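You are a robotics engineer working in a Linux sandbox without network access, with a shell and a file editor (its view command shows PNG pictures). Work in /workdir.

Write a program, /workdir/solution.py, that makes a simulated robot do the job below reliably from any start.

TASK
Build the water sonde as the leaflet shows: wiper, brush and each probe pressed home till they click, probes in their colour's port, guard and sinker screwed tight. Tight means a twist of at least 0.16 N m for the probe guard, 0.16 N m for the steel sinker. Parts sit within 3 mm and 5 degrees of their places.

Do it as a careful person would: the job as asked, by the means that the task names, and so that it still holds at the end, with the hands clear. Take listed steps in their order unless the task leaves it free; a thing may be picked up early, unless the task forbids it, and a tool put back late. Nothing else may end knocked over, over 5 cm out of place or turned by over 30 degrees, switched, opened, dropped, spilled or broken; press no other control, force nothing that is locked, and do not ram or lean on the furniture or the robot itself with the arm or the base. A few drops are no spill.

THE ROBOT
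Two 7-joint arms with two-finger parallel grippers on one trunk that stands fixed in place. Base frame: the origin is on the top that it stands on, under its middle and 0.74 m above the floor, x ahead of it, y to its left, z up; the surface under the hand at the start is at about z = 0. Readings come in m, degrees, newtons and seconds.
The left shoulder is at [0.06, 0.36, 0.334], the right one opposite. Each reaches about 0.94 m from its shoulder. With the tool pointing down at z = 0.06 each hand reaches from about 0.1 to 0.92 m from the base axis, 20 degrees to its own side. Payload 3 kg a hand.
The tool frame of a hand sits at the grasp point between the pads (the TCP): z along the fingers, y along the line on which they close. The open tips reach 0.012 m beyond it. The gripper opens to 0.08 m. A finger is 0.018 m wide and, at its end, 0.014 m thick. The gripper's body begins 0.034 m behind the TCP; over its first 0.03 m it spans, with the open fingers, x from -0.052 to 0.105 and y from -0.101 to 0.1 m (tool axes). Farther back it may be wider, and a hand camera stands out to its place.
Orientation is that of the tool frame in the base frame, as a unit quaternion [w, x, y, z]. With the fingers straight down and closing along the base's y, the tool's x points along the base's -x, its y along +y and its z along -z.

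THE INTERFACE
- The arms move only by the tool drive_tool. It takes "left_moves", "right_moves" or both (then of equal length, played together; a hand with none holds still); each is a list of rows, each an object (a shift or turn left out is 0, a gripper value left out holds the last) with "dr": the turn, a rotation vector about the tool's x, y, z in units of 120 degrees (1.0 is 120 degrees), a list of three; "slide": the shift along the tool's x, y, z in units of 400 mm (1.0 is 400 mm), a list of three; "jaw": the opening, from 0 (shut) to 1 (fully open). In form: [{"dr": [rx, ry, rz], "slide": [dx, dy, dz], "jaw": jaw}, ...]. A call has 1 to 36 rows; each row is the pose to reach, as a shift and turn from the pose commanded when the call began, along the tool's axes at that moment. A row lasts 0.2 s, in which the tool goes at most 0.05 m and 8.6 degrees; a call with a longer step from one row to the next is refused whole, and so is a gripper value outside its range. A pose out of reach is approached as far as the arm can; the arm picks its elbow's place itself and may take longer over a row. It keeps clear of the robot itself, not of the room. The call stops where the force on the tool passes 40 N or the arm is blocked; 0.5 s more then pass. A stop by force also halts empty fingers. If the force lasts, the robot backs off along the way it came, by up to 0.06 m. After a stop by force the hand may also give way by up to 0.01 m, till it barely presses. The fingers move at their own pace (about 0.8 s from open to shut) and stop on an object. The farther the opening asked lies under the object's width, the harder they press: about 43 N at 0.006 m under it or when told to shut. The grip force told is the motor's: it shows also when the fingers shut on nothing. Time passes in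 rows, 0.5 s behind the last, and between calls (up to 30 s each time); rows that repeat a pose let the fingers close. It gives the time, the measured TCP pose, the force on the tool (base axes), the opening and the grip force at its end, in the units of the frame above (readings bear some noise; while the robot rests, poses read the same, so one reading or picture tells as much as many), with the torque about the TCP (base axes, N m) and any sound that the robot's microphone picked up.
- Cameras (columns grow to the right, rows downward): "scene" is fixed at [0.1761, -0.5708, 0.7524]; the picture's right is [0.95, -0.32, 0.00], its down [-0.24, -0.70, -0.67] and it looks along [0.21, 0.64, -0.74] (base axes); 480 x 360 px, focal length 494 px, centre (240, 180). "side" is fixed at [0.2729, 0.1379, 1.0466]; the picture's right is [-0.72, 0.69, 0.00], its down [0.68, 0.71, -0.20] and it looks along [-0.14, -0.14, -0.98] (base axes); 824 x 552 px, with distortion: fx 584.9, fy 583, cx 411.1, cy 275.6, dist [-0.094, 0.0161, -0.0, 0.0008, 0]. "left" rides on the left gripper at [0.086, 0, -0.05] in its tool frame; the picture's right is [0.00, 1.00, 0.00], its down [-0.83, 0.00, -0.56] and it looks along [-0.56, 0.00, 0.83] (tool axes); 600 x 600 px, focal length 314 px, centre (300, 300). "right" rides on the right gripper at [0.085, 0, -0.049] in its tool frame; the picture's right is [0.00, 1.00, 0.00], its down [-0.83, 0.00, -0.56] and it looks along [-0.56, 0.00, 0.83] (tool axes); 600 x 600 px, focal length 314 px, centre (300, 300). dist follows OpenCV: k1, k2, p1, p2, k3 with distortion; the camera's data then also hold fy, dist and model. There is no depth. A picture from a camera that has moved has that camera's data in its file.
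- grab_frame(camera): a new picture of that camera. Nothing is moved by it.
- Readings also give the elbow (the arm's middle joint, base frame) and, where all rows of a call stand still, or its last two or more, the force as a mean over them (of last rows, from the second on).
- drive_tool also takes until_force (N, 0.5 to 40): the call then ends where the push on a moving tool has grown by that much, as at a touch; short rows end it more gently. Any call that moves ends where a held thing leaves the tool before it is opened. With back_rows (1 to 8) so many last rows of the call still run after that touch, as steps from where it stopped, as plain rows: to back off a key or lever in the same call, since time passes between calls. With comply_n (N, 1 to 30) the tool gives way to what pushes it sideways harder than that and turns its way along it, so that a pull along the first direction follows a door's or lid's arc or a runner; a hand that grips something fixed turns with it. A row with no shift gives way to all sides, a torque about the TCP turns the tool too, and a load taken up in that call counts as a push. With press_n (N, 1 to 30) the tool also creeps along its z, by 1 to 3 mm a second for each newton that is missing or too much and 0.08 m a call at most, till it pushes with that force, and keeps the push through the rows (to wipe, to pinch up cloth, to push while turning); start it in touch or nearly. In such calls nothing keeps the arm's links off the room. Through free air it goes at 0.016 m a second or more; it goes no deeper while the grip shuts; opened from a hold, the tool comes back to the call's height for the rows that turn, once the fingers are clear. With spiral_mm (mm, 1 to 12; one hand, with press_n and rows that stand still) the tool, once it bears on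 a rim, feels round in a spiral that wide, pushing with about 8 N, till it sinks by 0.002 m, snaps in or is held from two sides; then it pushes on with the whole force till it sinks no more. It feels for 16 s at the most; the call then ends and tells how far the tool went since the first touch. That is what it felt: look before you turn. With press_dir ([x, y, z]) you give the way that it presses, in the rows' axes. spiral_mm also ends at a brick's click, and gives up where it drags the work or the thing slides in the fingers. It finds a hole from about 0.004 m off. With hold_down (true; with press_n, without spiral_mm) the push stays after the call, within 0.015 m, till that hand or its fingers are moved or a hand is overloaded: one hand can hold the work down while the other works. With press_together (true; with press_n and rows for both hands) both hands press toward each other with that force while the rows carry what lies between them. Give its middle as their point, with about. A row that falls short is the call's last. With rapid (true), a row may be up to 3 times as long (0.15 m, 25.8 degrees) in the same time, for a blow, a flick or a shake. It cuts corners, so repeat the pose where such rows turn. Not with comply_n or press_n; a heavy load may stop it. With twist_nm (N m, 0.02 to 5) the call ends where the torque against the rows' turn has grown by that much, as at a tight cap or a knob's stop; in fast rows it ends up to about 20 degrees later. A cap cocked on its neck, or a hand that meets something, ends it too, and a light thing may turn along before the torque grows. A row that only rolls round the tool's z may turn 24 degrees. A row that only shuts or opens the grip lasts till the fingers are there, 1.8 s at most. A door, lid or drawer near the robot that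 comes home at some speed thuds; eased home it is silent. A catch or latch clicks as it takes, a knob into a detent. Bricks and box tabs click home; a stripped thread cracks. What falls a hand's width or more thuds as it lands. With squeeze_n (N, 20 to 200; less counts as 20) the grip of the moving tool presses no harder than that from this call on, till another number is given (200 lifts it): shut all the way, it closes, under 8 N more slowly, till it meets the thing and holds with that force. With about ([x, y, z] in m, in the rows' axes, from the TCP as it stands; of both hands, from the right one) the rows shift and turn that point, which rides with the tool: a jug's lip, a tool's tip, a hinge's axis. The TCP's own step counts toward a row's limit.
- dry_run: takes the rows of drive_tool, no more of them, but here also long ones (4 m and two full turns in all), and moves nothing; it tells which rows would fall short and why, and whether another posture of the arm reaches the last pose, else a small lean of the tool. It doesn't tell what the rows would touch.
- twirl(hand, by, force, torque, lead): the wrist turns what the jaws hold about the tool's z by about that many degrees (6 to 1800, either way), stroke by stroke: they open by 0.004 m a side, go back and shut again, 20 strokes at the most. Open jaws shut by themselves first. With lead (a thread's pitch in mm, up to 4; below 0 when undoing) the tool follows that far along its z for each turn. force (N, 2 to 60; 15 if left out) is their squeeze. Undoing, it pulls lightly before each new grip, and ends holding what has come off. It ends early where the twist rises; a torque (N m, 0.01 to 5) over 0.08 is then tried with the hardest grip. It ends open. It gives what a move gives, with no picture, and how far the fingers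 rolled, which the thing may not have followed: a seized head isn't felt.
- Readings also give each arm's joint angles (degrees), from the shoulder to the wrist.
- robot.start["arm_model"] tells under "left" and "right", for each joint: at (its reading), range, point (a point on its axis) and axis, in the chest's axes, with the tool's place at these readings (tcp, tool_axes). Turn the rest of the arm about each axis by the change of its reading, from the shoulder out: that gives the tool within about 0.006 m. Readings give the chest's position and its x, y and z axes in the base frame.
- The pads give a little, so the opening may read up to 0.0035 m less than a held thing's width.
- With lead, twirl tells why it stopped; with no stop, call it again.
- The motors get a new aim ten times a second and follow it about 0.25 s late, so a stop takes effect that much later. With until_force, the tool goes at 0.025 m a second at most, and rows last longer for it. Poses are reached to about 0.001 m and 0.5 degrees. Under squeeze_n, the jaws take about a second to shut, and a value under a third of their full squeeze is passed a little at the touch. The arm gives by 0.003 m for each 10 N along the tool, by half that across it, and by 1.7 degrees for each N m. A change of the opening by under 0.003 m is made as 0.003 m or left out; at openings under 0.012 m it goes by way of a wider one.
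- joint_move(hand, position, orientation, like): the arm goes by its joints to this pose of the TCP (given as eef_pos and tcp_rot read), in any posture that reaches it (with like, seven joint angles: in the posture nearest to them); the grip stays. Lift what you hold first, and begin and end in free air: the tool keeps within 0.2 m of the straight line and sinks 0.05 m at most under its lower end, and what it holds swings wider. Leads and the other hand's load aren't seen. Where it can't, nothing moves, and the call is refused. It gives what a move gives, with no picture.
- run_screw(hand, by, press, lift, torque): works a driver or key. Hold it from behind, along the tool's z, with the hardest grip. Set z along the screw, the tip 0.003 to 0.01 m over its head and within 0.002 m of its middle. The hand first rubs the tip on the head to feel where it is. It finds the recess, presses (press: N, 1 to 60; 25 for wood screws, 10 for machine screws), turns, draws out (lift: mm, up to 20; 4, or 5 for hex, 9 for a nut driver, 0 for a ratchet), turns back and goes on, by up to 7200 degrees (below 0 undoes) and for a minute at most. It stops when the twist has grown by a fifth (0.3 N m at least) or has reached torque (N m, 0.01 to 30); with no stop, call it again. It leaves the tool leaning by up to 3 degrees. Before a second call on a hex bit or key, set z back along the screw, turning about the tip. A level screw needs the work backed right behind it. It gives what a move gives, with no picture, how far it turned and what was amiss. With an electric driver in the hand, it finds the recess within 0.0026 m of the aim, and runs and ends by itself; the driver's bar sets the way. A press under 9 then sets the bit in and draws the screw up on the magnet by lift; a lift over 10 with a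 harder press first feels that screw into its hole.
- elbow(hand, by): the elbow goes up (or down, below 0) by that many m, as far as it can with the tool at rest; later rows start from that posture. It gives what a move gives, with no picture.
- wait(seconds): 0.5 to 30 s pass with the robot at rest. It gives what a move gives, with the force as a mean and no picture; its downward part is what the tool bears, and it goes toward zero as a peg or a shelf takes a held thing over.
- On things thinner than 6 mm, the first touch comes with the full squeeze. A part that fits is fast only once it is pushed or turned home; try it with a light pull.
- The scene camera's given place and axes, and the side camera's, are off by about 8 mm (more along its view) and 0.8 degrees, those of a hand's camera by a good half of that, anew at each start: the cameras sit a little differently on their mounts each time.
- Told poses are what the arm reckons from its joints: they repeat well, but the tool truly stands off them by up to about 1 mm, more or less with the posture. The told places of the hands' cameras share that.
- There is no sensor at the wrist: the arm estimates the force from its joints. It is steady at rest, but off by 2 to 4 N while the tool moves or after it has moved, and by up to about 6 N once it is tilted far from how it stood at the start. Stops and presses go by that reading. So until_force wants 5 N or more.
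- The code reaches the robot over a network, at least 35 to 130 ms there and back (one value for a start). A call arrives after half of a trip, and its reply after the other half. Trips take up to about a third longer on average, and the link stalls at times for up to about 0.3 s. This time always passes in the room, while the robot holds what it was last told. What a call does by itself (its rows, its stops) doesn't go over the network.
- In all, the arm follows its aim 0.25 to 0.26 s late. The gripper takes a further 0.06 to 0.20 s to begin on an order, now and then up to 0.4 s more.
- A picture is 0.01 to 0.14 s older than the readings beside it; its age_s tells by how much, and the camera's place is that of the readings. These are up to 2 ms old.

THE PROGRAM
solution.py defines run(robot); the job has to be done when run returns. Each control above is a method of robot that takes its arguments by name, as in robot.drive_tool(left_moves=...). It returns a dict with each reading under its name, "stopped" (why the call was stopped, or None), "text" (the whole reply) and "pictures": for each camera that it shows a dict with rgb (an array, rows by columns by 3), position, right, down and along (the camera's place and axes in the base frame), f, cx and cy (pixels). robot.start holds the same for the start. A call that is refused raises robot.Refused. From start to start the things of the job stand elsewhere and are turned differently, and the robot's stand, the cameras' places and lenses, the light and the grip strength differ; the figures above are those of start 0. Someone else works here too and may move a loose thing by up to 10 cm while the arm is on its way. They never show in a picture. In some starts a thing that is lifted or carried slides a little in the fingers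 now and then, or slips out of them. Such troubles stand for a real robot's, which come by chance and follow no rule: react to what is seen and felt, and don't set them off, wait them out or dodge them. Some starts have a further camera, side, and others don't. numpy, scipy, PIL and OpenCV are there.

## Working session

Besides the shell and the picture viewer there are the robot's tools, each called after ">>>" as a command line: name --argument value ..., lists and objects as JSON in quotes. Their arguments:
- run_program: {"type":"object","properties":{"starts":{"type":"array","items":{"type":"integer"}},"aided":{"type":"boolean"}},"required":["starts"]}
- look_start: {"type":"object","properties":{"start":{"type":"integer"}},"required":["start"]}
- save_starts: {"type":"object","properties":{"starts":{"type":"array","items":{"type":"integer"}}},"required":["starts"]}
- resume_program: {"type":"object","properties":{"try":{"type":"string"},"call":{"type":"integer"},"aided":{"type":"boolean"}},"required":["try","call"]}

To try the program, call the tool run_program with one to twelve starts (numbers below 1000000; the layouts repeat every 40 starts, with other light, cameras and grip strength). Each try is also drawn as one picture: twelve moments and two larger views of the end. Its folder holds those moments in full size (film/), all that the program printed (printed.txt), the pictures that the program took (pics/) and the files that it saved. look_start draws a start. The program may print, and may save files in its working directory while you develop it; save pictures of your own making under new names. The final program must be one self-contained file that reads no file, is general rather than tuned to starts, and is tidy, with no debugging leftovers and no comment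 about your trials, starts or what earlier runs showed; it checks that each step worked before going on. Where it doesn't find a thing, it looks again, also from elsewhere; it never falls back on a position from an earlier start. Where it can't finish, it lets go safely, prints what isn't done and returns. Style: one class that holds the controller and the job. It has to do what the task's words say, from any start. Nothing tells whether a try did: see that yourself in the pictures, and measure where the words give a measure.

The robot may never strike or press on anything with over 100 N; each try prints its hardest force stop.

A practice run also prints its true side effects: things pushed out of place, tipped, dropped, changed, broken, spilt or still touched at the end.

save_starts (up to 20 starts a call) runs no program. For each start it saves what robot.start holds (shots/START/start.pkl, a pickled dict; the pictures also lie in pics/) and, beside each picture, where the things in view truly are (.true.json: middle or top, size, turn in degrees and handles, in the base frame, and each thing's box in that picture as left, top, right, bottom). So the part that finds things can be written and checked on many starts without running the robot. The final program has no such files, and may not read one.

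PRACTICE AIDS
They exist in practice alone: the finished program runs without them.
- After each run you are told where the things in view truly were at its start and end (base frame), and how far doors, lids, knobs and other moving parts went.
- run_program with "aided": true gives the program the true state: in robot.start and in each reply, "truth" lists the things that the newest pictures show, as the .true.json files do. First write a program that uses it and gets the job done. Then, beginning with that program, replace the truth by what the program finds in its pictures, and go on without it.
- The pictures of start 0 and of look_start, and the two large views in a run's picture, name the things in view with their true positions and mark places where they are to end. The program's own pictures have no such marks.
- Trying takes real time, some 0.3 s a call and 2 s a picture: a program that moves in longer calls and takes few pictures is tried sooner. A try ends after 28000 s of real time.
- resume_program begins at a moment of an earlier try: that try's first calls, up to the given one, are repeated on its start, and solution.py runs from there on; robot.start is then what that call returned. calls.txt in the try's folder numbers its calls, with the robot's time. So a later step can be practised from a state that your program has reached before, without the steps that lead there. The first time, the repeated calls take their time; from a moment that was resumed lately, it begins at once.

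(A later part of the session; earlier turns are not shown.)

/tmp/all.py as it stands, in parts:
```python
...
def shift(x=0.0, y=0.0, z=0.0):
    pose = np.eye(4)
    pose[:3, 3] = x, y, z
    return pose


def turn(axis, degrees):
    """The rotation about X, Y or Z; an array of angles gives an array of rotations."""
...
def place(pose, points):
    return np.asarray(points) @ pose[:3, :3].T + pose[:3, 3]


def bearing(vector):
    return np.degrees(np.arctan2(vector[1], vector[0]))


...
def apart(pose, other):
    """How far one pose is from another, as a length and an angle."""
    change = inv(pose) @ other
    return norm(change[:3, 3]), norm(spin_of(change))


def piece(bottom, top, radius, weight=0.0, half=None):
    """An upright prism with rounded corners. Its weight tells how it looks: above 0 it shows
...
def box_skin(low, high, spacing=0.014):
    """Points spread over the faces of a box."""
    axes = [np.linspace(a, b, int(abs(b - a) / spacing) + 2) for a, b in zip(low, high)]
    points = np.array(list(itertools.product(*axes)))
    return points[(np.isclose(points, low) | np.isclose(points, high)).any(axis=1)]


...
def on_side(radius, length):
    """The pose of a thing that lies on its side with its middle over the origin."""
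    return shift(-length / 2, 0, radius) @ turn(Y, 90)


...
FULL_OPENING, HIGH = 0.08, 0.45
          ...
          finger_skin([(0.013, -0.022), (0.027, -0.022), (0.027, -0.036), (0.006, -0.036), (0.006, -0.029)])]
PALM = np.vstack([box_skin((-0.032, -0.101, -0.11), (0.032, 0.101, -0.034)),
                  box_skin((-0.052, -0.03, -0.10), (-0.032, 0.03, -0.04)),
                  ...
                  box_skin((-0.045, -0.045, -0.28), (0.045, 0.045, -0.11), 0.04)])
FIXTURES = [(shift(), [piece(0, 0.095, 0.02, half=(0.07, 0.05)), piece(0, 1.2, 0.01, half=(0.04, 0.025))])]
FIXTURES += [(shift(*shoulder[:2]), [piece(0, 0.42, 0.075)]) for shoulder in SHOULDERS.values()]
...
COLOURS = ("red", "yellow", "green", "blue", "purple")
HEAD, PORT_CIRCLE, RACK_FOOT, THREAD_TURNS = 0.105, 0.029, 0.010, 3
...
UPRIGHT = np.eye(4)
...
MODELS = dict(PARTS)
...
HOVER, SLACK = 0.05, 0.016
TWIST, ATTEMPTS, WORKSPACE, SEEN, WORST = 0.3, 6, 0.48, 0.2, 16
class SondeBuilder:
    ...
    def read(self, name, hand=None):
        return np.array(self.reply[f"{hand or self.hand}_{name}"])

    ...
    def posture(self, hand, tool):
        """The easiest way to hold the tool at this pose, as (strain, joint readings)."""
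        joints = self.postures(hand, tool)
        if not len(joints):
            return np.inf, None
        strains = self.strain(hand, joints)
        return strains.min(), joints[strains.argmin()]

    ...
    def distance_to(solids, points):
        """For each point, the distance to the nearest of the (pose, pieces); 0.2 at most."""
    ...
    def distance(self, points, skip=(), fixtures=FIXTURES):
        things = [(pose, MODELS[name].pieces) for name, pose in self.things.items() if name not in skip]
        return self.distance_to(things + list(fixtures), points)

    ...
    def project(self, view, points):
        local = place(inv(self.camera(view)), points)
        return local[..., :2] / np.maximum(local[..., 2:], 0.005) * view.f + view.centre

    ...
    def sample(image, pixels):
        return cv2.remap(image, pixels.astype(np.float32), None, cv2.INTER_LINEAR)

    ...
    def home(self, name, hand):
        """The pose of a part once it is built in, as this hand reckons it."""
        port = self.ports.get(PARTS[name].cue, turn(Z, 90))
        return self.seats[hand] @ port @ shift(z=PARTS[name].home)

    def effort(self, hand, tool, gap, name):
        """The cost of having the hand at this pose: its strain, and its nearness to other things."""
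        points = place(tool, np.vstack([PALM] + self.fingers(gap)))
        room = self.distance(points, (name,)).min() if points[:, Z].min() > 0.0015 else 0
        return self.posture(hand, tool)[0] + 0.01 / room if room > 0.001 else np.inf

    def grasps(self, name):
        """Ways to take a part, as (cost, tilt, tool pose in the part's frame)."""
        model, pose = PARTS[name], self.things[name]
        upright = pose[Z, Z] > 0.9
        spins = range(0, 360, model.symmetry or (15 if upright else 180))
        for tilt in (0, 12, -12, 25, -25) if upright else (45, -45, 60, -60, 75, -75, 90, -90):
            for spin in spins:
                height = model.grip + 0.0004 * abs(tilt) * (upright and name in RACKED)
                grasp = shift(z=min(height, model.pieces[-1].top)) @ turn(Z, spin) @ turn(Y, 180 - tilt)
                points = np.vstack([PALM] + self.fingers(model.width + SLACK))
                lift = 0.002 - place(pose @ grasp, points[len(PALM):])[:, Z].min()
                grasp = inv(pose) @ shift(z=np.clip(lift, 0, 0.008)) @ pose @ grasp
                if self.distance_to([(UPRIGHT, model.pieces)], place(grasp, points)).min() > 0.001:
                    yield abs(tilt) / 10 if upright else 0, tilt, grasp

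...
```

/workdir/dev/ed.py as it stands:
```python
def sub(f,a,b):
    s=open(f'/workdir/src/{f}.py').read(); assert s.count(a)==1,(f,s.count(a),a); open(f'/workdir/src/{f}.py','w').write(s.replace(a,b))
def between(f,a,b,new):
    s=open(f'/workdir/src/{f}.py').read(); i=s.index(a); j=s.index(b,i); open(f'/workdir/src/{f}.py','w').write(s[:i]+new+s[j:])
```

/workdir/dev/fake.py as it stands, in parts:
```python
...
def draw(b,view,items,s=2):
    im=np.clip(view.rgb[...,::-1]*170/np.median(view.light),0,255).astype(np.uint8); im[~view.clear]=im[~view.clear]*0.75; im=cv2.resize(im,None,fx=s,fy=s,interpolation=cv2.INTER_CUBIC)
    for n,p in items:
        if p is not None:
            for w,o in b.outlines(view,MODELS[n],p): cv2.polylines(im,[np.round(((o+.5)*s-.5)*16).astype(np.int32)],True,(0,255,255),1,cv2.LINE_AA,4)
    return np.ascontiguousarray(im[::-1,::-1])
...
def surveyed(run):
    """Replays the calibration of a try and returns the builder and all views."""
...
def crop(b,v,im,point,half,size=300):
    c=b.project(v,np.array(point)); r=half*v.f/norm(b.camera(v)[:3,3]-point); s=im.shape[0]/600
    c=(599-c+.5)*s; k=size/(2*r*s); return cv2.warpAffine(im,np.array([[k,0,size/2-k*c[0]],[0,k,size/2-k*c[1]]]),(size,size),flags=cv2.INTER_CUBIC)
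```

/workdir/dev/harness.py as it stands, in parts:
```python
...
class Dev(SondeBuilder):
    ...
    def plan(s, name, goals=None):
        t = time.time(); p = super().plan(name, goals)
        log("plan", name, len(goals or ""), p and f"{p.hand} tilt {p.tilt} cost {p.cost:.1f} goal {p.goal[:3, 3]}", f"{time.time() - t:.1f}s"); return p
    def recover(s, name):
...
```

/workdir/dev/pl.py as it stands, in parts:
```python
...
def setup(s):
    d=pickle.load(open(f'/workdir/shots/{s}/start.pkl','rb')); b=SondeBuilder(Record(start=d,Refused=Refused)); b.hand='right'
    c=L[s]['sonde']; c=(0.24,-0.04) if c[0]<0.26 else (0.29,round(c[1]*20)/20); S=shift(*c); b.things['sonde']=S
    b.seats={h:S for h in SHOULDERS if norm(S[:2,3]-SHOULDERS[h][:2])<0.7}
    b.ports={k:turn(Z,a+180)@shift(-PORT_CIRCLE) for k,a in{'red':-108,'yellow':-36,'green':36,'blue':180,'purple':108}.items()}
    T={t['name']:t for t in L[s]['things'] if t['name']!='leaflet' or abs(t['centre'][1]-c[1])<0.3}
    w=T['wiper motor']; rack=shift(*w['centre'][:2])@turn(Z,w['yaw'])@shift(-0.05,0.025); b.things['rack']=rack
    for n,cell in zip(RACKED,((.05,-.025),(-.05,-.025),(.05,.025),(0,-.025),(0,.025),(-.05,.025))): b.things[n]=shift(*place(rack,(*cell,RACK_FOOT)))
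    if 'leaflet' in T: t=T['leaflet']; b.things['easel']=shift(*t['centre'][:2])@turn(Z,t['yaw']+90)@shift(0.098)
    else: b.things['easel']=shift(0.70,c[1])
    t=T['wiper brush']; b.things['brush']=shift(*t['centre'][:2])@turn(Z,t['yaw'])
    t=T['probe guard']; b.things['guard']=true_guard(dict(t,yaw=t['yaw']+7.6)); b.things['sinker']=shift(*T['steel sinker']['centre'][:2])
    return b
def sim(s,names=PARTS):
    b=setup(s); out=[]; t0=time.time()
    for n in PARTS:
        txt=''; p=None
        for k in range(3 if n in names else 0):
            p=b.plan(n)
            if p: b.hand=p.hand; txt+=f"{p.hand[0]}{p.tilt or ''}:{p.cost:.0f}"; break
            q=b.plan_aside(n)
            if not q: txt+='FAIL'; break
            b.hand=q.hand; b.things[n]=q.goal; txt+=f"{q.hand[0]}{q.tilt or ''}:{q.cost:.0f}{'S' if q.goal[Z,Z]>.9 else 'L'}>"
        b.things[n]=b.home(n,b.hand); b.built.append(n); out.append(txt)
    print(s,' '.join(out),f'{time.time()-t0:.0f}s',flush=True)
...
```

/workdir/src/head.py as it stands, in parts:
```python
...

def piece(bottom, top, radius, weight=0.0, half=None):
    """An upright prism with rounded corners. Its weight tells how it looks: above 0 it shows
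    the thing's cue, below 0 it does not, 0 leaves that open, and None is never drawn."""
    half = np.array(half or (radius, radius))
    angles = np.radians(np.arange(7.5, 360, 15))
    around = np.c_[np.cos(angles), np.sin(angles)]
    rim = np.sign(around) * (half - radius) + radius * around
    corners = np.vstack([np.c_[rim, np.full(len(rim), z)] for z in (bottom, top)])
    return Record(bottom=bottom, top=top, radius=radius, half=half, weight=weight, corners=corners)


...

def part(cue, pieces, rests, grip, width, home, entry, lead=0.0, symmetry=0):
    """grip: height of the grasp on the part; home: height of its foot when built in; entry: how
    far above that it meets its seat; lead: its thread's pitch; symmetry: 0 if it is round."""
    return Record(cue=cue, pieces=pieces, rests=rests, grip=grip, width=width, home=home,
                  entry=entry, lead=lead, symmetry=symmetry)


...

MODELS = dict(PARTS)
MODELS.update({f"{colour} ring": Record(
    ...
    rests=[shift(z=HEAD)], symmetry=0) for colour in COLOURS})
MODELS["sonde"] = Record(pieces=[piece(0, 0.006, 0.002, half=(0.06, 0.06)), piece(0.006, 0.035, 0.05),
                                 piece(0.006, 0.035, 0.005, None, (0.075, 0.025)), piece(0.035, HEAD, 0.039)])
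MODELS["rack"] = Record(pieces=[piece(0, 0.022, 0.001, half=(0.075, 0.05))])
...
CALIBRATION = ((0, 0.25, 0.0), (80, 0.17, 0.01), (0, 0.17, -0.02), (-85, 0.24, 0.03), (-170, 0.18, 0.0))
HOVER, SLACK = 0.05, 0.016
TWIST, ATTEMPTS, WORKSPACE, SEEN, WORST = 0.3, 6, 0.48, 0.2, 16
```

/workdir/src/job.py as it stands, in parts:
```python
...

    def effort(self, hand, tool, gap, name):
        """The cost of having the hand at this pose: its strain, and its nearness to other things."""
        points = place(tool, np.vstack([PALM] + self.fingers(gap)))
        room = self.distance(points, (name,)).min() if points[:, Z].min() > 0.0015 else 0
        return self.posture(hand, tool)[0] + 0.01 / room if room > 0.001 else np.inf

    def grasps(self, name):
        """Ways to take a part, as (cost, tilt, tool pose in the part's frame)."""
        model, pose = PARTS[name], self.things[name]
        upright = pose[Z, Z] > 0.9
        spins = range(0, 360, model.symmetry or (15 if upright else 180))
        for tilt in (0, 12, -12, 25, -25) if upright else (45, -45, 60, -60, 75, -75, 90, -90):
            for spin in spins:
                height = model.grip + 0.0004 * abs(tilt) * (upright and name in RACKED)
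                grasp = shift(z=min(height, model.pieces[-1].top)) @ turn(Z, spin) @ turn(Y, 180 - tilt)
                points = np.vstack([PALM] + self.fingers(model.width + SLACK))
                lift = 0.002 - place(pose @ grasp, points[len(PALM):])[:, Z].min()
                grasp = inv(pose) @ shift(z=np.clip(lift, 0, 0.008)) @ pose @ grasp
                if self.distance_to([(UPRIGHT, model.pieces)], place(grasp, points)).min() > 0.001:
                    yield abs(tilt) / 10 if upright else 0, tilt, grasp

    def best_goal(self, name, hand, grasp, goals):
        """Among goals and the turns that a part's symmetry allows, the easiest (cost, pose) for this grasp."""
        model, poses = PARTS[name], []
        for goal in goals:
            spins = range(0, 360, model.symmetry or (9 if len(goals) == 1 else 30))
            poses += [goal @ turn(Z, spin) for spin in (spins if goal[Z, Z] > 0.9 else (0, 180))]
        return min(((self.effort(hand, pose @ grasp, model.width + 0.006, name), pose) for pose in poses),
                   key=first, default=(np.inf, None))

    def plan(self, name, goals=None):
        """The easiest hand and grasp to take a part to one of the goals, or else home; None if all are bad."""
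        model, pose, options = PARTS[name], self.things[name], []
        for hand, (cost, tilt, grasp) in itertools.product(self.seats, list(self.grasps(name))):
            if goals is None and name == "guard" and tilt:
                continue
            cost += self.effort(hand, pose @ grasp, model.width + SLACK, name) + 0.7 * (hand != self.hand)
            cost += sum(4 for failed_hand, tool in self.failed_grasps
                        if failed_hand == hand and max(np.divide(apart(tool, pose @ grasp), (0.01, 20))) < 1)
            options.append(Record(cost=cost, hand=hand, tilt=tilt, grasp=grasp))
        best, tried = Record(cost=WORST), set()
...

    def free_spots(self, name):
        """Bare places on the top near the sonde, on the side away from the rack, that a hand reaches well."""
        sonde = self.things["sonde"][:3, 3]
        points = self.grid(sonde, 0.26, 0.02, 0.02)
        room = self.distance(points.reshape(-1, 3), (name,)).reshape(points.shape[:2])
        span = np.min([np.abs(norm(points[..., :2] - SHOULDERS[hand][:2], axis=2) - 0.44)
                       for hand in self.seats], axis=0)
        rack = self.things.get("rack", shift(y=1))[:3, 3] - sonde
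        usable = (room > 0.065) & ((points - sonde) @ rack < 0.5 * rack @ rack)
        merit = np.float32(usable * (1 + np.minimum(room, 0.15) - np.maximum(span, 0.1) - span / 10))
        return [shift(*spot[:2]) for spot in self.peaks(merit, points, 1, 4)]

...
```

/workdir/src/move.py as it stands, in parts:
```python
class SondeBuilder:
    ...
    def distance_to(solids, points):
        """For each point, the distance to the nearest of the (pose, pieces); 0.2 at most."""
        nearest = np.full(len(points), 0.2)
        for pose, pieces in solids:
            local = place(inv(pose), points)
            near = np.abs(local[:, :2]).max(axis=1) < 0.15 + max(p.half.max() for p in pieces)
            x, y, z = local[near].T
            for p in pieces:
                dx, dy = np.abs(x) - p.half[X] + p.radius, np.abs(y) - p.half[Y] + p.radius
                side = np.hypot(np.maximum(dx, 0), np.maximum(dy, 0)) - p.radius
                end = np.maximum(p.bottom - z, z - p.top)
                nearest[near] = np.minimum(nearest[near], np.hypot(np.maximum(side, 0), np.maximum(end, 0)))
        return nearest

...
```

View /tmp/g.png

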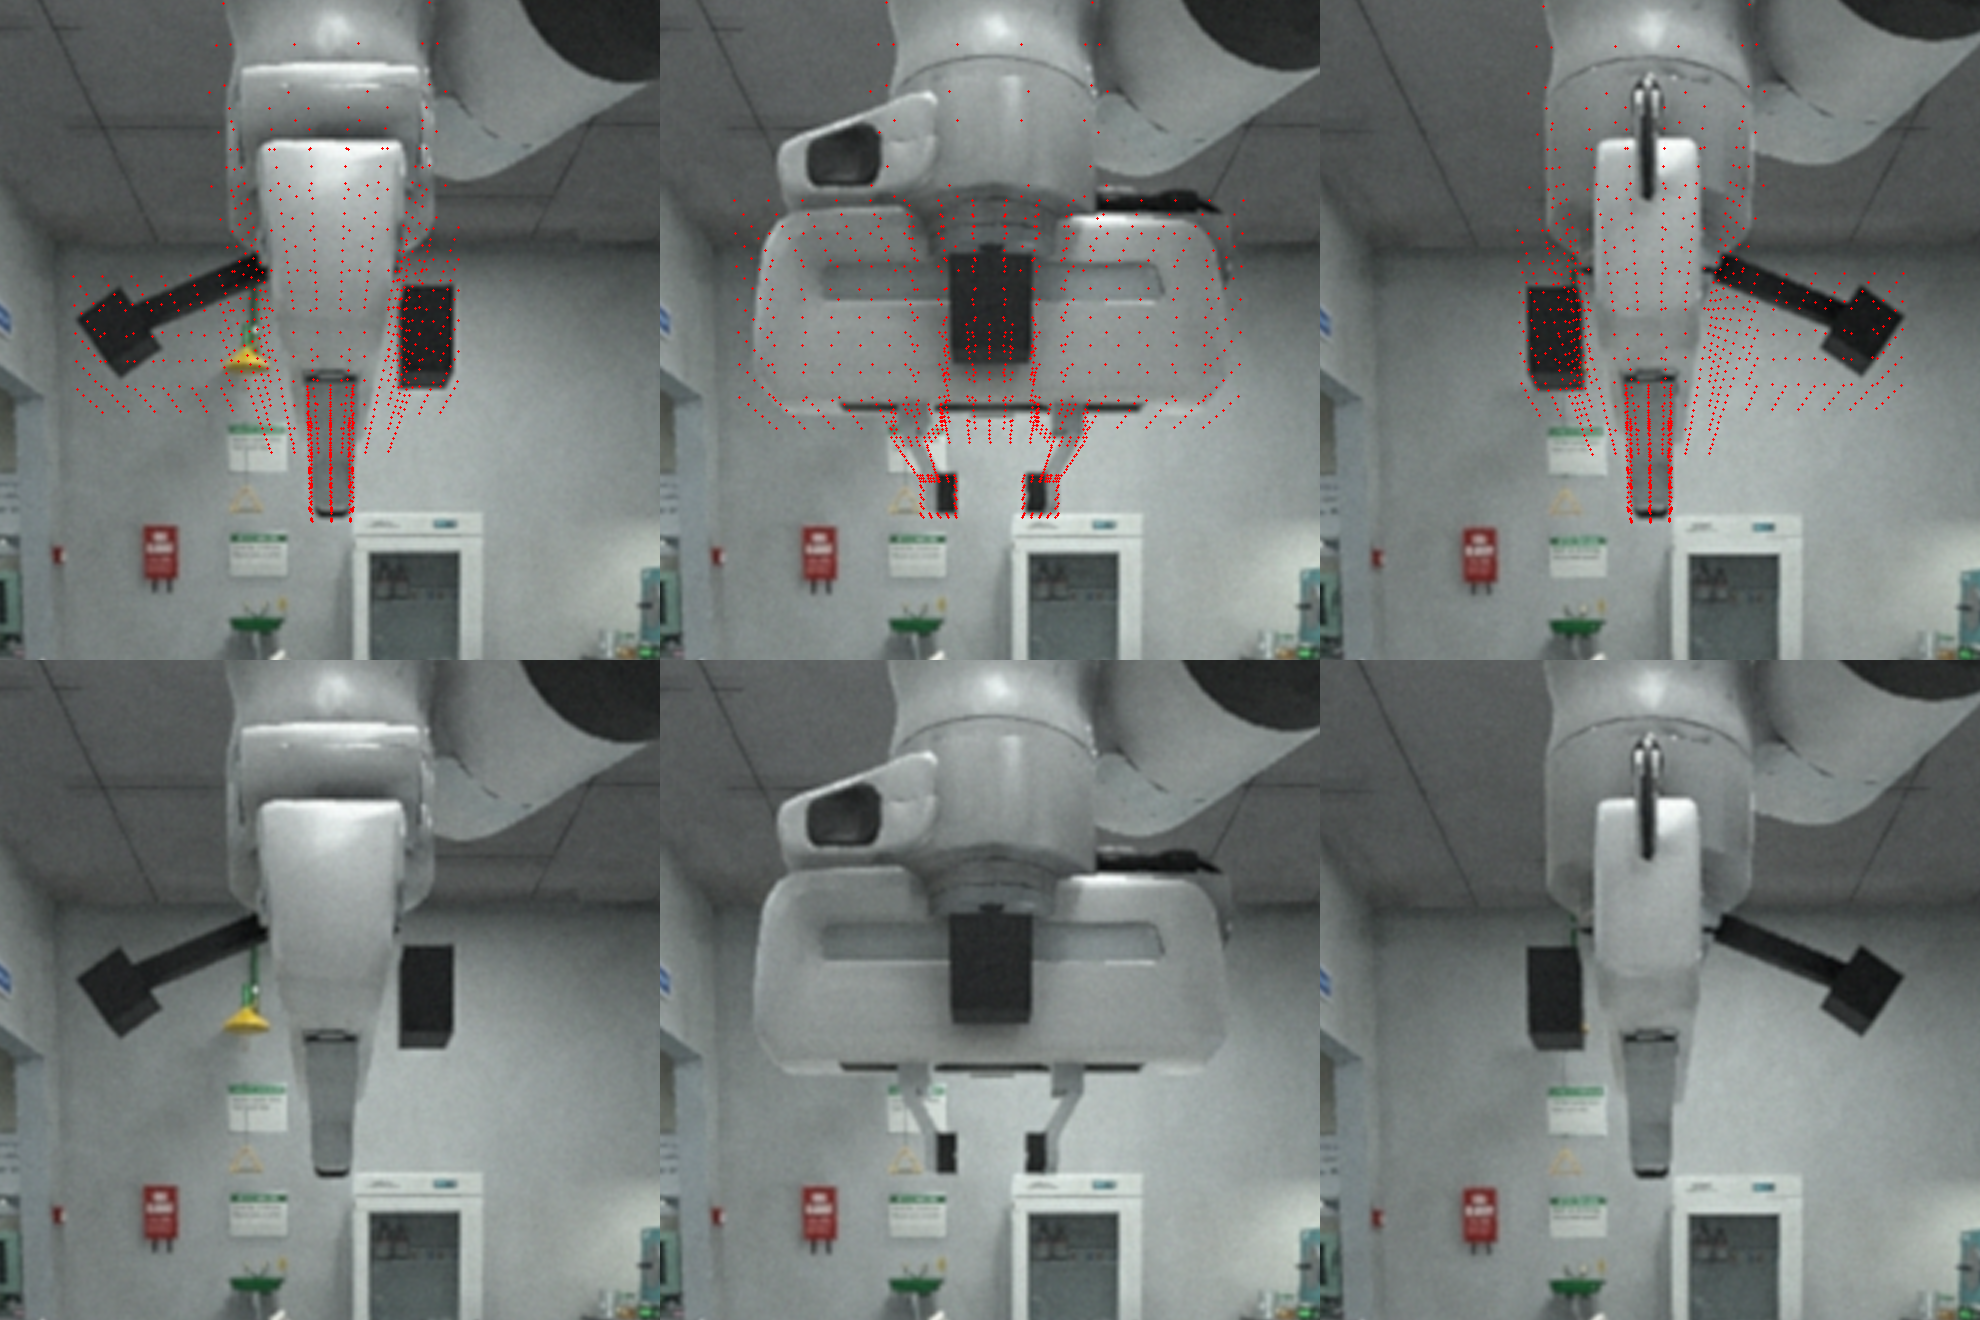

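```bash
cd /workdir/dev && cat > /tmp/e.py <<'EOF'
from ed import *
between('head','PALM = np.vstack','FIXTURES = ','''PALM = box_skin((-1, -0.101, -0.11), (1, 0.101, -0.034), (0.5, 0.01, 0.01))
PALM[:, X] *= 0.011 - 0.2 * PALM[:, Z]
PALM = np.vstack([PALM, box_skin((-0.053, -0.018, -0.096), (-0.032, 0.018, -0.049)),
                  box_skin((0.075, -0.022, -0.095), (0.106, 0.022, -0.046)),
                  box_skin((0.035, -0.01, -0.105), (0.07, 0.01, -0.075)),
                  box_skin((-0.036, -0.088, -0.15), (0.036, 0.088, -0.11), 0.03),
                  box_skin((-0.042, -0.042, -0.28), (0.042, 0.042, -0.15), 0.04)])
''')
sub('head','''    axes = [np.linspace(a, b, int(abs(b - a) / spacing) + 2) for a, b in zip(low, high)]
''','''    axes = map(np.linspace, low, high, (np.subtract(high, low) / spacing).astype(int) + 2)
''')
sub('job','(45, -45, 60, -60, 75, -75, 90, -90)','(35, -35, 45, -45, 55, -55, 67, -67, 80, -80)')
EOF
PYTHONPATH=. python /tmp/e.py; python -c "
from fake import *
print(len(PALM))"; (python pl.py 2 5 6 8 11 13 15 17 18 19 20 21 > /tmp/a.txt &  python pl.py 22 23 24 26 29 31 33 35 36 37 9 14 >/tmp/b.txt; wait); cat /tmp/a.txt /tmp/b.txt
```

```text
950
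2 r:3 r12:5 r:3 r:2 r:4 r:6 r-12:5 FAIL l12:4 12s
5 r:2 r:2 r:3 r:2 r:2 r:3 l-25:15 l80:2S>l:1 l:2 12s
6 r:2 r:4 r:3 r:2 r:3 r:5 l:4 r35:4S>l:2 FAIL 14s
8 r:2 r:2 r:3 r:2 r:2 r:5 l:3 FAIL l:3 10s
11 r:2 r:3 r:3 r:2 r:2 l:5 FAIL l80:2S>r:2 r:2 13s
13 r:1 r:2 r:3 r:2 r:2 r:5 r:4 FAIL l12:8 11s
15 r:2 r:2 r:3 r:2 r:2 r:3 r:3 r-80:3S>l:2 l:2 11s
17 r:2 r:2 r:3 r:2 r:2 r:5 r:3 l80:3S>l:1 l:3 11s
18 r:2 r:2 r:3 r:2 r:2 r:4 r-25:10 l80:2S>l:1 l:2 10s
19 r:2 r:2 r:3 r:2 r:2 r:5 l-12:7 FAIL l:2 11s
20 r:3 r12:5 r:3 r:2 r:4 r:6 l:4 r80:2S>r:2 r25:5 14s
21 r:2 r:2 r:3 r:2 r:2 r:5 r:3 r-80:2S>l:2 l:2 11s
22 r:1 r:2 r:3 r:2 r:2 l:4 FAIL l80:1S>r:2 l:3 14s
23 r:2 r:4 r:3 r:2 r:3 r:5 r-25:11 r80:5S>r:2 r-12:3 14s
24 r:2 r:2 r:3 r:2 r:2 r:5 r:3 FAIL r12:6 11s
26 r:2 r:2 r:3 r:2 r:2 r:5 FAIL l55:2S>l:1 l:2 11s
29 r-12:3 r-12:4 l:3 r:3 l:3 l:4 FAIL l80:6S>l:2 l:2 15s
31 r:2 r:2 r:3 r:2 r:2 r:3 FAIL l-80:3S>l:2 l:2 11s
33 r-12:3 r12:5 r:3 r:2 r:4 r:6 FAIL FAIL r12:3 12s
35 r:2 r:2 r:3 r:2 r:2 r:5 r:3 FAIL r:2 11s
36 r:1 r:2 r:3 r:2 r:2 r:3 FAIL r35:1S>r:1 l:3 12s
37 r:2 r:2 r:3 r:2 r:2 r:5 r:3 FAIL l:3 11s
9 r-25:8 r25:11 r-25:6 r-25:11 r-25:7 r-25:14 r-12:8 r-80:2S>r:4 r12:3 8s
14 r25:6 r25:6 r-25:5 r-25:8 r-25:6 r25:12 r-12:8 r45:1S>r:4 r-12:4 10s
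```

```bash
cd /workdir/dev && cat > /tmp/e.py <<'EOF'
from ed import *
between('head','def part(cue','MODELS = dict(PARTS)','''def grip(height, width, spins=range(0, 360, 15), aside=0.0, cost=0.0):
    """A place to hold a part, on its axis or aside of it, and the turns of the fingers that suit it."""
    return Record(point=np.array([aside, 0, height]), width=width, spins=spins, cost=cost)


def part(cue, pieces, rests, grips, home, entry, lead=0.0, symmetry=0):
    """rests: the ways it can stand or lie; home: height of its foot when built in; entry: how
    far above that it meets its seat; lead: its thread's pitch; symmetry: 0 if it is round."""
    return Record(cue=cue, pieces=pieces, rests=rests, grips=grips, home=home, entry=entry,
                  lead=lead, symmetry=symmetry)


PARTS = {"wiper": part(
    "edges", [piece(0, 0.012, 0.004), piece(0.012, 0.074, 0.0075, 1), piece(0.074, 0.084, 0.003, 1)],
    [shift(z=RACK_FOOT), on_side(0.0075, 0.084)], [grip(0.062, 0.015), grip(0.070, 0.015, cost=1)], 0.093, 0.012)}
PARTS.update({f"{colour} probe": part(
    colour, [piece(0, 0.012, 0.004, -1), piece(0.012, 0.016, 0.007, -1), piece(0.016, 0.064, 0.007, 1),
             piece(0.064, 0.071, 0.007, -1), piece(0.071, 0.074, 0.0055, -1)],
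    [shift(z=RACK_FOOT), on_side(0.007, 0.080)], [grip(0.056, 0.014), grip(0.066, 0.014, cost=1)], 0.093, 0.012)
    for colour in COLOURS})
RACKED = tuple(PARTS)
PARTS["brush"] = part(
    "orange", [piece(0, 0.006, 0.001, -1, (0.033, 0.004)), piece(0.006, 0.015, 0.001, 1, (0.034, 0.006)),
               piece(0.006, 0.0155, 0.007, 1)],
    [UPRIGHT], [grip(0.0145, 0.014, (0, 180)), grip(0.0145, 0.068, (90, 270), cost=2)], 0.168, 0.009, symmetry=180)
PARTS["guard"] = part(
    "dark", [piece(0, 0.020, 0.0425, 0.7), piece(0.020, 0.095, 0.0425, 0.25), piece(0.095, 0.101, 0.0425, 1),
             piece(0.101, 0.119, 0.016, 2), piece(0.119, 0.131, 0.004)],
    [UPRIGHT, on_side(0.0425, 0.11)],
    [grip(0.118, 0.0315)] + [grip(height, 0.0125, (0, 180), -0.038, 3) for height in (0.04, 0.072)],
    0.0955, 0.0095, lead=0.0015)
PARTS["sinker"] = part(
    "edges", [piece(0, 0.0205, 0.021, 1), piece(0.0205, 0.022, 0.0195, 1)],
    [UPRIGHT], [grip(0.016, 0.042), grip(0.022, 0.042, cost=1.5)], 0.214, 0.0125, lead=0.00125)

''')
sub('head','HOVER, SLACK = 0.05, 0.016','TILTS = [sign * tilt for tilt in (12, 25, 35, 45, 55, 67, 80, 92, 110, 135) for sign in (1, -1)] + [0]\nHOVER, SLACK = 0.05, 0.016')
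between('job','    def effort(','    def free_spots','''    def effort(self, hand, tool, gap, name):
        """The cost of having the hand at this pose: its strain, and its nearness to other things."""
        points = place(tool, np.vstack([PALM] + self.fingers(min(gap, FULL_OPENING))))
        room = self.distance(points, (name,)).min() if points[:, Z].min() > 0.0015 else 0
        return self.posture(hand, tool)[0] + 0.01 / room if room > 0.001 else np.inf

    def grasps(self, name):
        """Ways to take a part from above, each with the tool's pose in the part's frame."""
        model, pose = PARTS[name], self.things[name]
        for hold, tilt in itertools.product(model.grips, TILTS):
            fingers = np.vstack(self.fingers(hold.width + SLACK))
            outside = PALM if hold.point[X] else np.vstack([PALM, fingers])
            for spin in hold.spins:
                tool = pose @ shift(*hold.point) @ turn(Z, spin) @ turn(Y, 180 - tilt)
                if tool[Z, Z] < -0.55 and abs(tool[Z, Y]) < 0.1 and not (hold.point[X] and pose[Z, Z] > 0.9):
                    lift = np.clip(0.002 - place(tool, fingers)[:, Z].min(), 0, 0.008)
                    local = inv(pose) @ shift(z=lift) @ tool
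                    if self.distance_to([(UPRIGHT, model.pieces)], place(local, outside)).min() > 0.001:
                        yield Record(pose=local, tilt=tilt, width=hold.width, cost=hold.cost + abs(tilt) / 12)

    def best_goal(self, name, hand, grasp, goals):
        """Among goals and the turns that a part's symmetry allows, the easiest (cost, pose) for this grasp."""
        model, poses = PARTS[name], []
        for goal in goals:
            spins = range(0, 360, model.symmetry or (9 if len(goals) == 1 else 30))
            poses += [goal @ turn(Z, spin) for spin in (spins if goal[Z, Z] > 0.9 else (0,))]
        return min(((self.effort(hand, pose @ grasp.pose, grasp.width + 0.006, name), pose) for pose in poses),
                   key=first, default=(np.inf, None))

    def plan(self, name, goals=None):
        """The easiest hand and grasp to take a part to one of the goals, or else home; None if all are bad."""
        pose, best, goal_costs = self.things[name], Record(cost=WORST), {}
        for grasp, hand in itertools.product(sorted(self.grasps(name), key=lambda grasp: grasp.cost), self.seats):
            if goals is None and name == "guard" and grasp.tilt:
                continue
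            tool = pose @ grasp.pose
            cost = grasp.cost + 0.7 * (hand != self.hand)
            cost += sum(4 for failed_hand, failed in self.failed_grasps
                        if failed_hand == hand and max(np.divide(apart(tool, failed), (0.01, 20))) < 1)
            if cost < best.cost:
                cost += self.effort(hand, tool, grasp.width + SLACK, name)
            if cost < best.cost:
                kind = hand, grasp.tilt, grasp.cost, round(grasp.pose[Z, 3], 3), round(tool[Z, X] * (pose[Z, Z] < 0.9))
                if kind not in goal_costs:
                    goal_costs[kind] = self.best_goal(name, hand, grasp, goals or [self.home(name, hand)])[0]
                if cost + goal_costs[kind] < best.cost:
                    best = Record(cost=cost + goal_costs[kind], hand=hand, grasp=grasp)
        if best.cost < WORST:
            best.goal = self.best_goal(name, best.hand, best.grasp, goals or [self.home(name, best.hand)])[1]
            return best
        return None

''')
import re
s=open('/workdir/dev/pl.py').read().replace('p.tilt','p.grasp.tilt').replace('q.tilt','q.grasp.tilt').replace("{p.hand[0]}","{p.hand[0]}{'w' if p.grasp.width in(0.068,0.0125) else ''}").replace("{q.hand[0]}","{q.hand[0]}{'w' if q.grasp.width in(0.068,0.0125) else ''}"); open('/workdir/dev/pl.py','w').write(s)
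s=open('/workdir/dev/harness.py').read().replace('tilt {p.tilt}','tilt {p.grasp.tilt} w {p.grasp.width}'); open('/workdir/dev/harness.py','w').write(s)
EOF
PYTHONPATH=. python /tmp/e.py; (python pl.py 2 5 6 8 11 13 15 17 18 19 20 21 > /tmp/a.txt &  python pl.py 22 23 24 26 29 31 33 35 36 37 9 14 >/tmp/b.txt; wait); cat /tmp/a.txt /tmp/b.txt
```

```text
2 r12:3 r:5 r:3 r:2 r:4 r:4 r-12:5 rw-55:10S>l:2 l12:3 24s
5 r:2 r:2 r:3 r:2 r:2 r:3 rw:5 l80:9S>l:1 l:2 15s
6 r:2 r:4 r:3 r:2 r:3 r:4 l:4 r35:7S>l:2 FAIL 23s
8 r:2 r:2 r:3 r:2 r:2 r:4 l:3 rw-92:14S>l:2 l:3 15s
11 r:2 r:3 r:3 r:2 r:2 r:4 rw:5 r67:8S>l:2 l:2 18s
13 r:1 r:2 r:3 r:2 r:2 r:3 r:4 lw80:11L>l67:7S>l:1 l12:6 18s
15 r:2 r:2 r:3 r:2 r:2 r:3 r:3 rw-45:8S>l:2 l:2 15s
17 r:2 r:2 r:3 r:2 r:2 r:3 r:3 l80:9S>l:1 l:3 14s
18 r:2 r:2 r:3 r:2 r:2 r:4 rw:5 l67:8S>l:1 l:2 15s
19 r:2 r:2 r:3 r:2 r:2 r:3 rw-12:6 lw-92:15S>l:1 l:2 17s
20 r12:3 r:5 r:3 r:2 l-12:4 r:5 l:4 r80:9S>r:2 r25:5 33s
21 r:2 r:2 r:3 r:2 r:2 r:4 r:3 rw-35:9S>r:1 r:2 19s
22 r:1 r:2 r:3 r:2 r:2 r:3 FAIL r35:5S>r:1 l:3 17s
23 r:2 r:4 r:3 r:2 r:3 r:4 lw:5 rw-45:10S>r:2 r-12:3 21s
24 r:2 r:2 r:3 r:2 r:2 r:4 r:3 rw-92:13S>l:2 l25:5 17s
26 r:2 r:2 r:3 r:2 r:2 r:3 rw:5 l35:5S>l:1 l:2 15s
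29 r-12:2 l-12:5 l:2 r:3 l:3 l:4 FAIL l80:13S>l:2 l:2 26s
31 r:2 r:2 r:3 r:2 r:2 r:3 rw:6 l-80:10S>l:2 l:2 15s
33 r-12:2 r-12:5 r:3 r:2 r:4 r:4 rw12:5 lw-67:13S>l:2 r12:3 23s
35 r:2 r:2 r:3 r:2 r:2 r:3 r:3 lw80:12L>lw-80:14S>l:1 r:3 17s
36 r:1 r:2 r:3 r:2 r:2 r:3 lw:6 r35:4S>r:1 l:3 16s
37 r:2 r:2 r:3 r:2 r:2 r:3 r:3 rw-67:13S>r:1 l:3 19s
9 r-35:6 r45:8 r-25:5 r-45:9 r-35:8 r-25:12 rw-25:6 r35:6S>r:4 r12:3 30s
14 r-35:5 r-35:6 r-25:5 r-25:8 r-25:7 r-12:10 rw-25:6 r35:4S>r:4 r-12:3 32s
```

```bash
cd /workdir/dev && cat top.py; python top.py 6 22 29 35 9 13
```

```text
from pl import *
def top(b,extra=(),label='',k=520):
    im=np.full((330,440,3),255,np.uint8); c=b.things['sonde'][Y,3]
    px=lambda P: np.int32(np.c_[190-(P[:,1]-c)*k, 320-P[:,0]*k])
    for n,(pose,pieces) in [('f',f) for f in FIXTURES]+[(n,(p,MODELS[n].pieces)) for n,p in b.things.items() if n!='leaflet']:
        for p in pieces: cv2.polylines(im,[cv2.convexHull(px(place(pose,p.corners)))],True,{'brush':(0,120,255),'guard':(0,0,0),'sinker':(0,160,0)}.get(n,(150,150,150)),1,cv2.LINE_AA)
    for P in extra:
        for q in px(P): cv2.circle(im,tuple(map(int,q)),2,(255,0,0),-1)
    cv2.putText(im,label,(5,18),0,0.6,(0,0,255),1,cv2.LINE_AA); cv2.rectangle(im,(0,0),(439,329),(0,0,0)); return im
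if __name__=='__main__':
    ims=[]
    for s in map(int,sys.argv[1:]):
        b=setup(s); ims.append(top(b,[np.array([p[:3,3] for p in b.free_spots('guard')]).reshape(-1,3)],str(s)))
    while len(ims)%4: ims.append(ims[0]*0)
    cv2.imwrite('/tmp/g.png',np.vstack([np.hstack(ims[k:k+4]) for k in range(0,len(ims),4)]))
```

View /tmp/g.png

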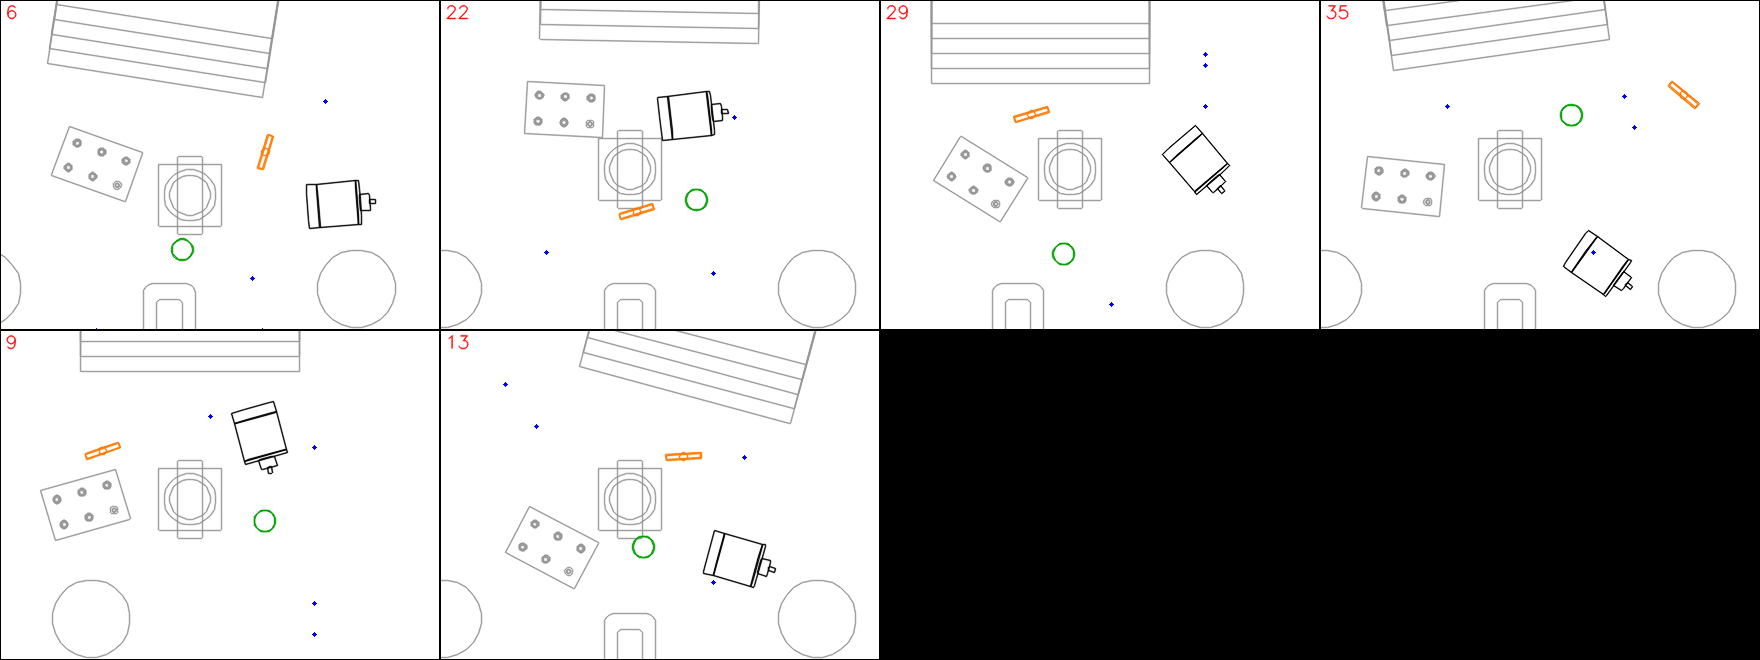

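```bash
cd /workdir/dev && cat > t5.py <<'EOF'
from fake import *
b,V=surveyed('017_start49'); S=b.things['sonde']; ims=[]
for p in MODELS['sonde'].pieces: p.weight=0
for v in V:
    px=b.project(v,S[:3,3])
    if (np.abs(px-300)<230).all():
        ims.append([crop(b,v,draw(b,v,it,3),S[:3,3]+(0,0,0.03),0.1,330) for it in([],[('sonde',S)])])
ims=ims[:12:2]
cv2.imwrite('/tmp/g.png',np.vstack([np.hstack([i[k] for i in ims]) for k in(0,1)]))
EOF
python t5.py; ls ../shots/22/pics
```

```text
000_left.json
000_left.png
000_left.true.json
000_right.json
000_right.png
000_right.true.json
000_scene.json
000_scene.png
000_scene.true.json
000_side.json
000_side.png
000_side.true.json
```

View /tmp/g.png

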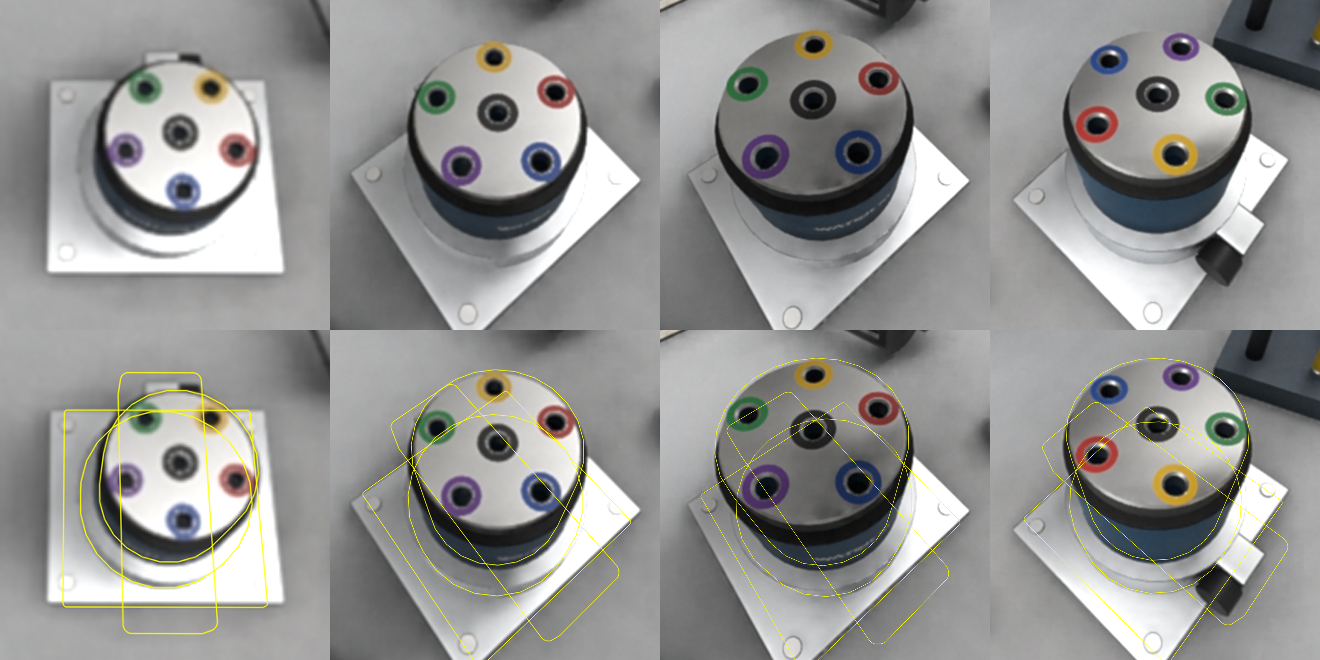

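```bash
cd /workdir/dev && cat > /tmp/e.py <<'EOF'
from ed import *
sub('head','def piece(bottom, top, radius, weight=0.0, half=None):','def piece(bottom, top, radius, weight=0.0, half=None, at=(0, 0)):')
sub('head','(half - radius) + radius * around\n','(half - radius) + radius * around + at\n')
sub('head','half=half, weight=weight','half=half, at=at, weight=weight')
sub('head','''piece(0, 0.006, 0.002, half=(0.06, 0.06)), piece(0.006, 0.035, 0.05),
                                 piece(0.006, 0.035, 0.005, None, (0.075, 0.025)), piece(0.035, HEAD, 0.039)])''','''piece(0, 0.006, 0.001, half=(0.06, 0.07)), piece(0.006, 0.035, 0.05),
                                 piece(0.006, 0.035, 0.002, None, (0.012, 0.018), (0.057, -0.007)),
                                 piece(0.035, HEAD, 0.039)])''')
sub('move','''                dx, dy = np.abs(x) - p.half[X] + p.radius, np.abs(y) - p.half[Y] + p.radius
''','''                dx, dy = np.abs([x - p.at[X], y - p.at[Y]]) - p.half[:, None] + p.radius
''')
s=open('/workdir/dev/pl.py').read().replace("    t=T['wiper brush']","    b.things['leaflet']=b.things['easel']@shift(-0.195)@MODELS['leaflet'].rests[0]\n    t=T['wiper brush']"); open('/workdir/dev/pl.py','w').write(s)
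EOF
PYTHONPATH=. python /tmp/e.py; (python pl.py 6 22 > /tmp/a.txt &  python pl.py 29 13 >/tmp/b.txt; wait); cat /tmp/a.txt /tmp/b.txt
cat > t6.py <<'EOF'
from pl import *
s,name=int(sys.argv[1]),sys.argv[2]; b=setup(s)
for n in PARTS:
    if n==name: break
    b.things[n]=b.home(n,'right'); b.built.append(n)
out=[]
for g in b.grasps(name):
    tool=b.things[name]@g.pose; P=place(tool,np.vstack([PALM]+b.fingers(min(g.width+SLACK,.08))))
    d={n:b.distance_to([(p,MODELS[n].pieces)],P).min() for n,p in b.things.items() if n!=name}; d['fix']=b.distance_to(FIXTURES,P).min(); d['table']=P[:,2].min()+0.01
    k=min(d,key=d.get); out.append((d[k],f"{g.tilt} w{g.width} yaw{bearing(tool[:2,0]):.0f} {k} {d[k]*1e3:.1f} "+' '.join(f"{h[0]}{b.posture(h,tool)[0]:.1f}" for h in b.seats)))
for _,t in sorted(out)[::-1][:12]: print(t)
EOF
python t6.py 29 brush; python t6.py 22 brush;  python t6.py 6 sinker
```

```text
6 r:2 r:4 r:3 r:2 r:3 r:4 l:4 r35:7S>l:2 FAIL 29s
22 r:1 r:2 r:3 r:2 r:2 r:3 FAIL r35:5S>l:2 l:2 20s
29 r-12:2 l-12:5 l:2 r:3 l:3 l:4 FAIL l80:13S>l:2 l:2 32s
13 r:1 r:2 r:3 r:2 r:2 r:3 r:4 lw80:11L>l67:7S>l:1 l12:6 20s
35 w0.068 yaw16 easel 0.0 l0.5 r0.4
35 w0.068 yaw-164 sonde 0.0 l7.5 r9.5
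35 w0.014 yaw106 rack 0.0 l7.4 r1.0
35 w0.014 yaw-74 sonde 0.0 l0.6 r2.1
25 w0.068 yaw16 easel 0.0 l0.4 r0.4
25 w0.068 yaw-164 sonde 0.0 l2.7 r10.2
25 w0.014 yaw106 easel 0.0 l4.4 r1.1
25 w0.014 yaw-74 sonde 0.0 l0.5 r2.1
12 w0.068 yaw16 easel 0.0 l0.4 r0.4
12 w0.068 yaw-164 sonde 0.0 l0.8 r2.0
12 w0.014 yaw106 sonde 0.0 l1.6 r1.3
12 w0.014 yaw-74 sonde 0.0 l0.4 r1.2
25 w0.068 yaw-163 fix 1.4 l3.3 r5.7
12 w0.068 yaw-163 sonde 0.6 l2.9 r8.4
35 w0.068 yaw17 sonde 0.0 l2.1 r3.2
35 w0.068 yaw-163 fix 0.0 l2.2 r4.7
35 w0.014 yaw107 sonde 0.0 l14.4 r0.5
35 w0.014 yaw-73 sonde 0.0 l0.5 r6.6
25 w0.068 yaw17 sonde 0.0 l0.5 r0.5
25 w0.014 yaw107 sonde 0.0 l9.0 r0.4
25 w0.014 yaw-73 sonde 0.0 l0.5 r5.6
12 w0.068 yaw17 sonde 0.0 l0.7 r0.4
12 w0.014 yaw107 sonde 0.0 l6.1 r0.4
12 w0.014 yaw-73 sonde 0.0 l0.4 r3.4
0 w0.042 yaw30 fix 0.7 l1.9 r4.9
0 w0.042 yaw30 fix 0.7 l1.6 r4.5
35 w0.042 yaw90 sonde 0.0 l13.9 r0.5
35 w0.042 yaw90 sonde 0.0 l13.5 r0.4
35 w0.042 yaw75 sonde 0.0 l10.6 r0.9
35 w0.042 yaw75 sonde 0.0 l10.4 r0.7
35 w0.042 yaw60 sonde 0.0 l6.2 r1.8
35 w0.042 yaw60 sonde 0.0 l6.0 r1.4
35 w0.042 yaw45 sonde 0.0 l4.0 r3.8
35 w0.042 yaw45 sonde 0.0 l3.5 r3.1
35 w0.042 yaw30 sonde 0.0 l2.1 r6.8
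35 w0.042 yaw30 sonde 0.0 l2.0 r5.6
```

```bash
cd /workdir/dev && cat > t5.py <<'EOF'
from fake import *
ims=[]
MODELS['f0']=Record(pieces=FIXTURES[0][1]); MODELS['f1']=Record(pieces=FIXTURES[1][1])
for p in FIXTURES[0][1]: p.corners[:,2]=p.corners[:,2].clip(0,0.2)
for p in FIXTURES[1][1]: p.corners[:,2]=p.corners[:,2].clip(0,0.14)
for run in('017_start49','017_start48','017_start54'):
  b,V=surveyed(run)
  for v in V:
    px=b.project(v,np.array([0.03,0,0.05]))
    if (np.abs(px-300)<250).all() and b.sample(np.float32(v.clear),px[None,None])>0.5:
        ims.append([crop(b,v,draw(b,v,it,3),np.array([0.03,0,0.05]),0.14,330) for it in([],[('f0',shift()),('f1',FIXTURES[1][0]),('f1',FIXTURES[2][0])])])
print(len(ims)); ims=ims[::max(len(ims)//5,1)][:6]
cv2.imwrite('/tmp/g.png',np.vstack([np.hstack([i[k] for i in ims]) for k in(0,1)]))
EOF
python t5.py
```

```text
2
```

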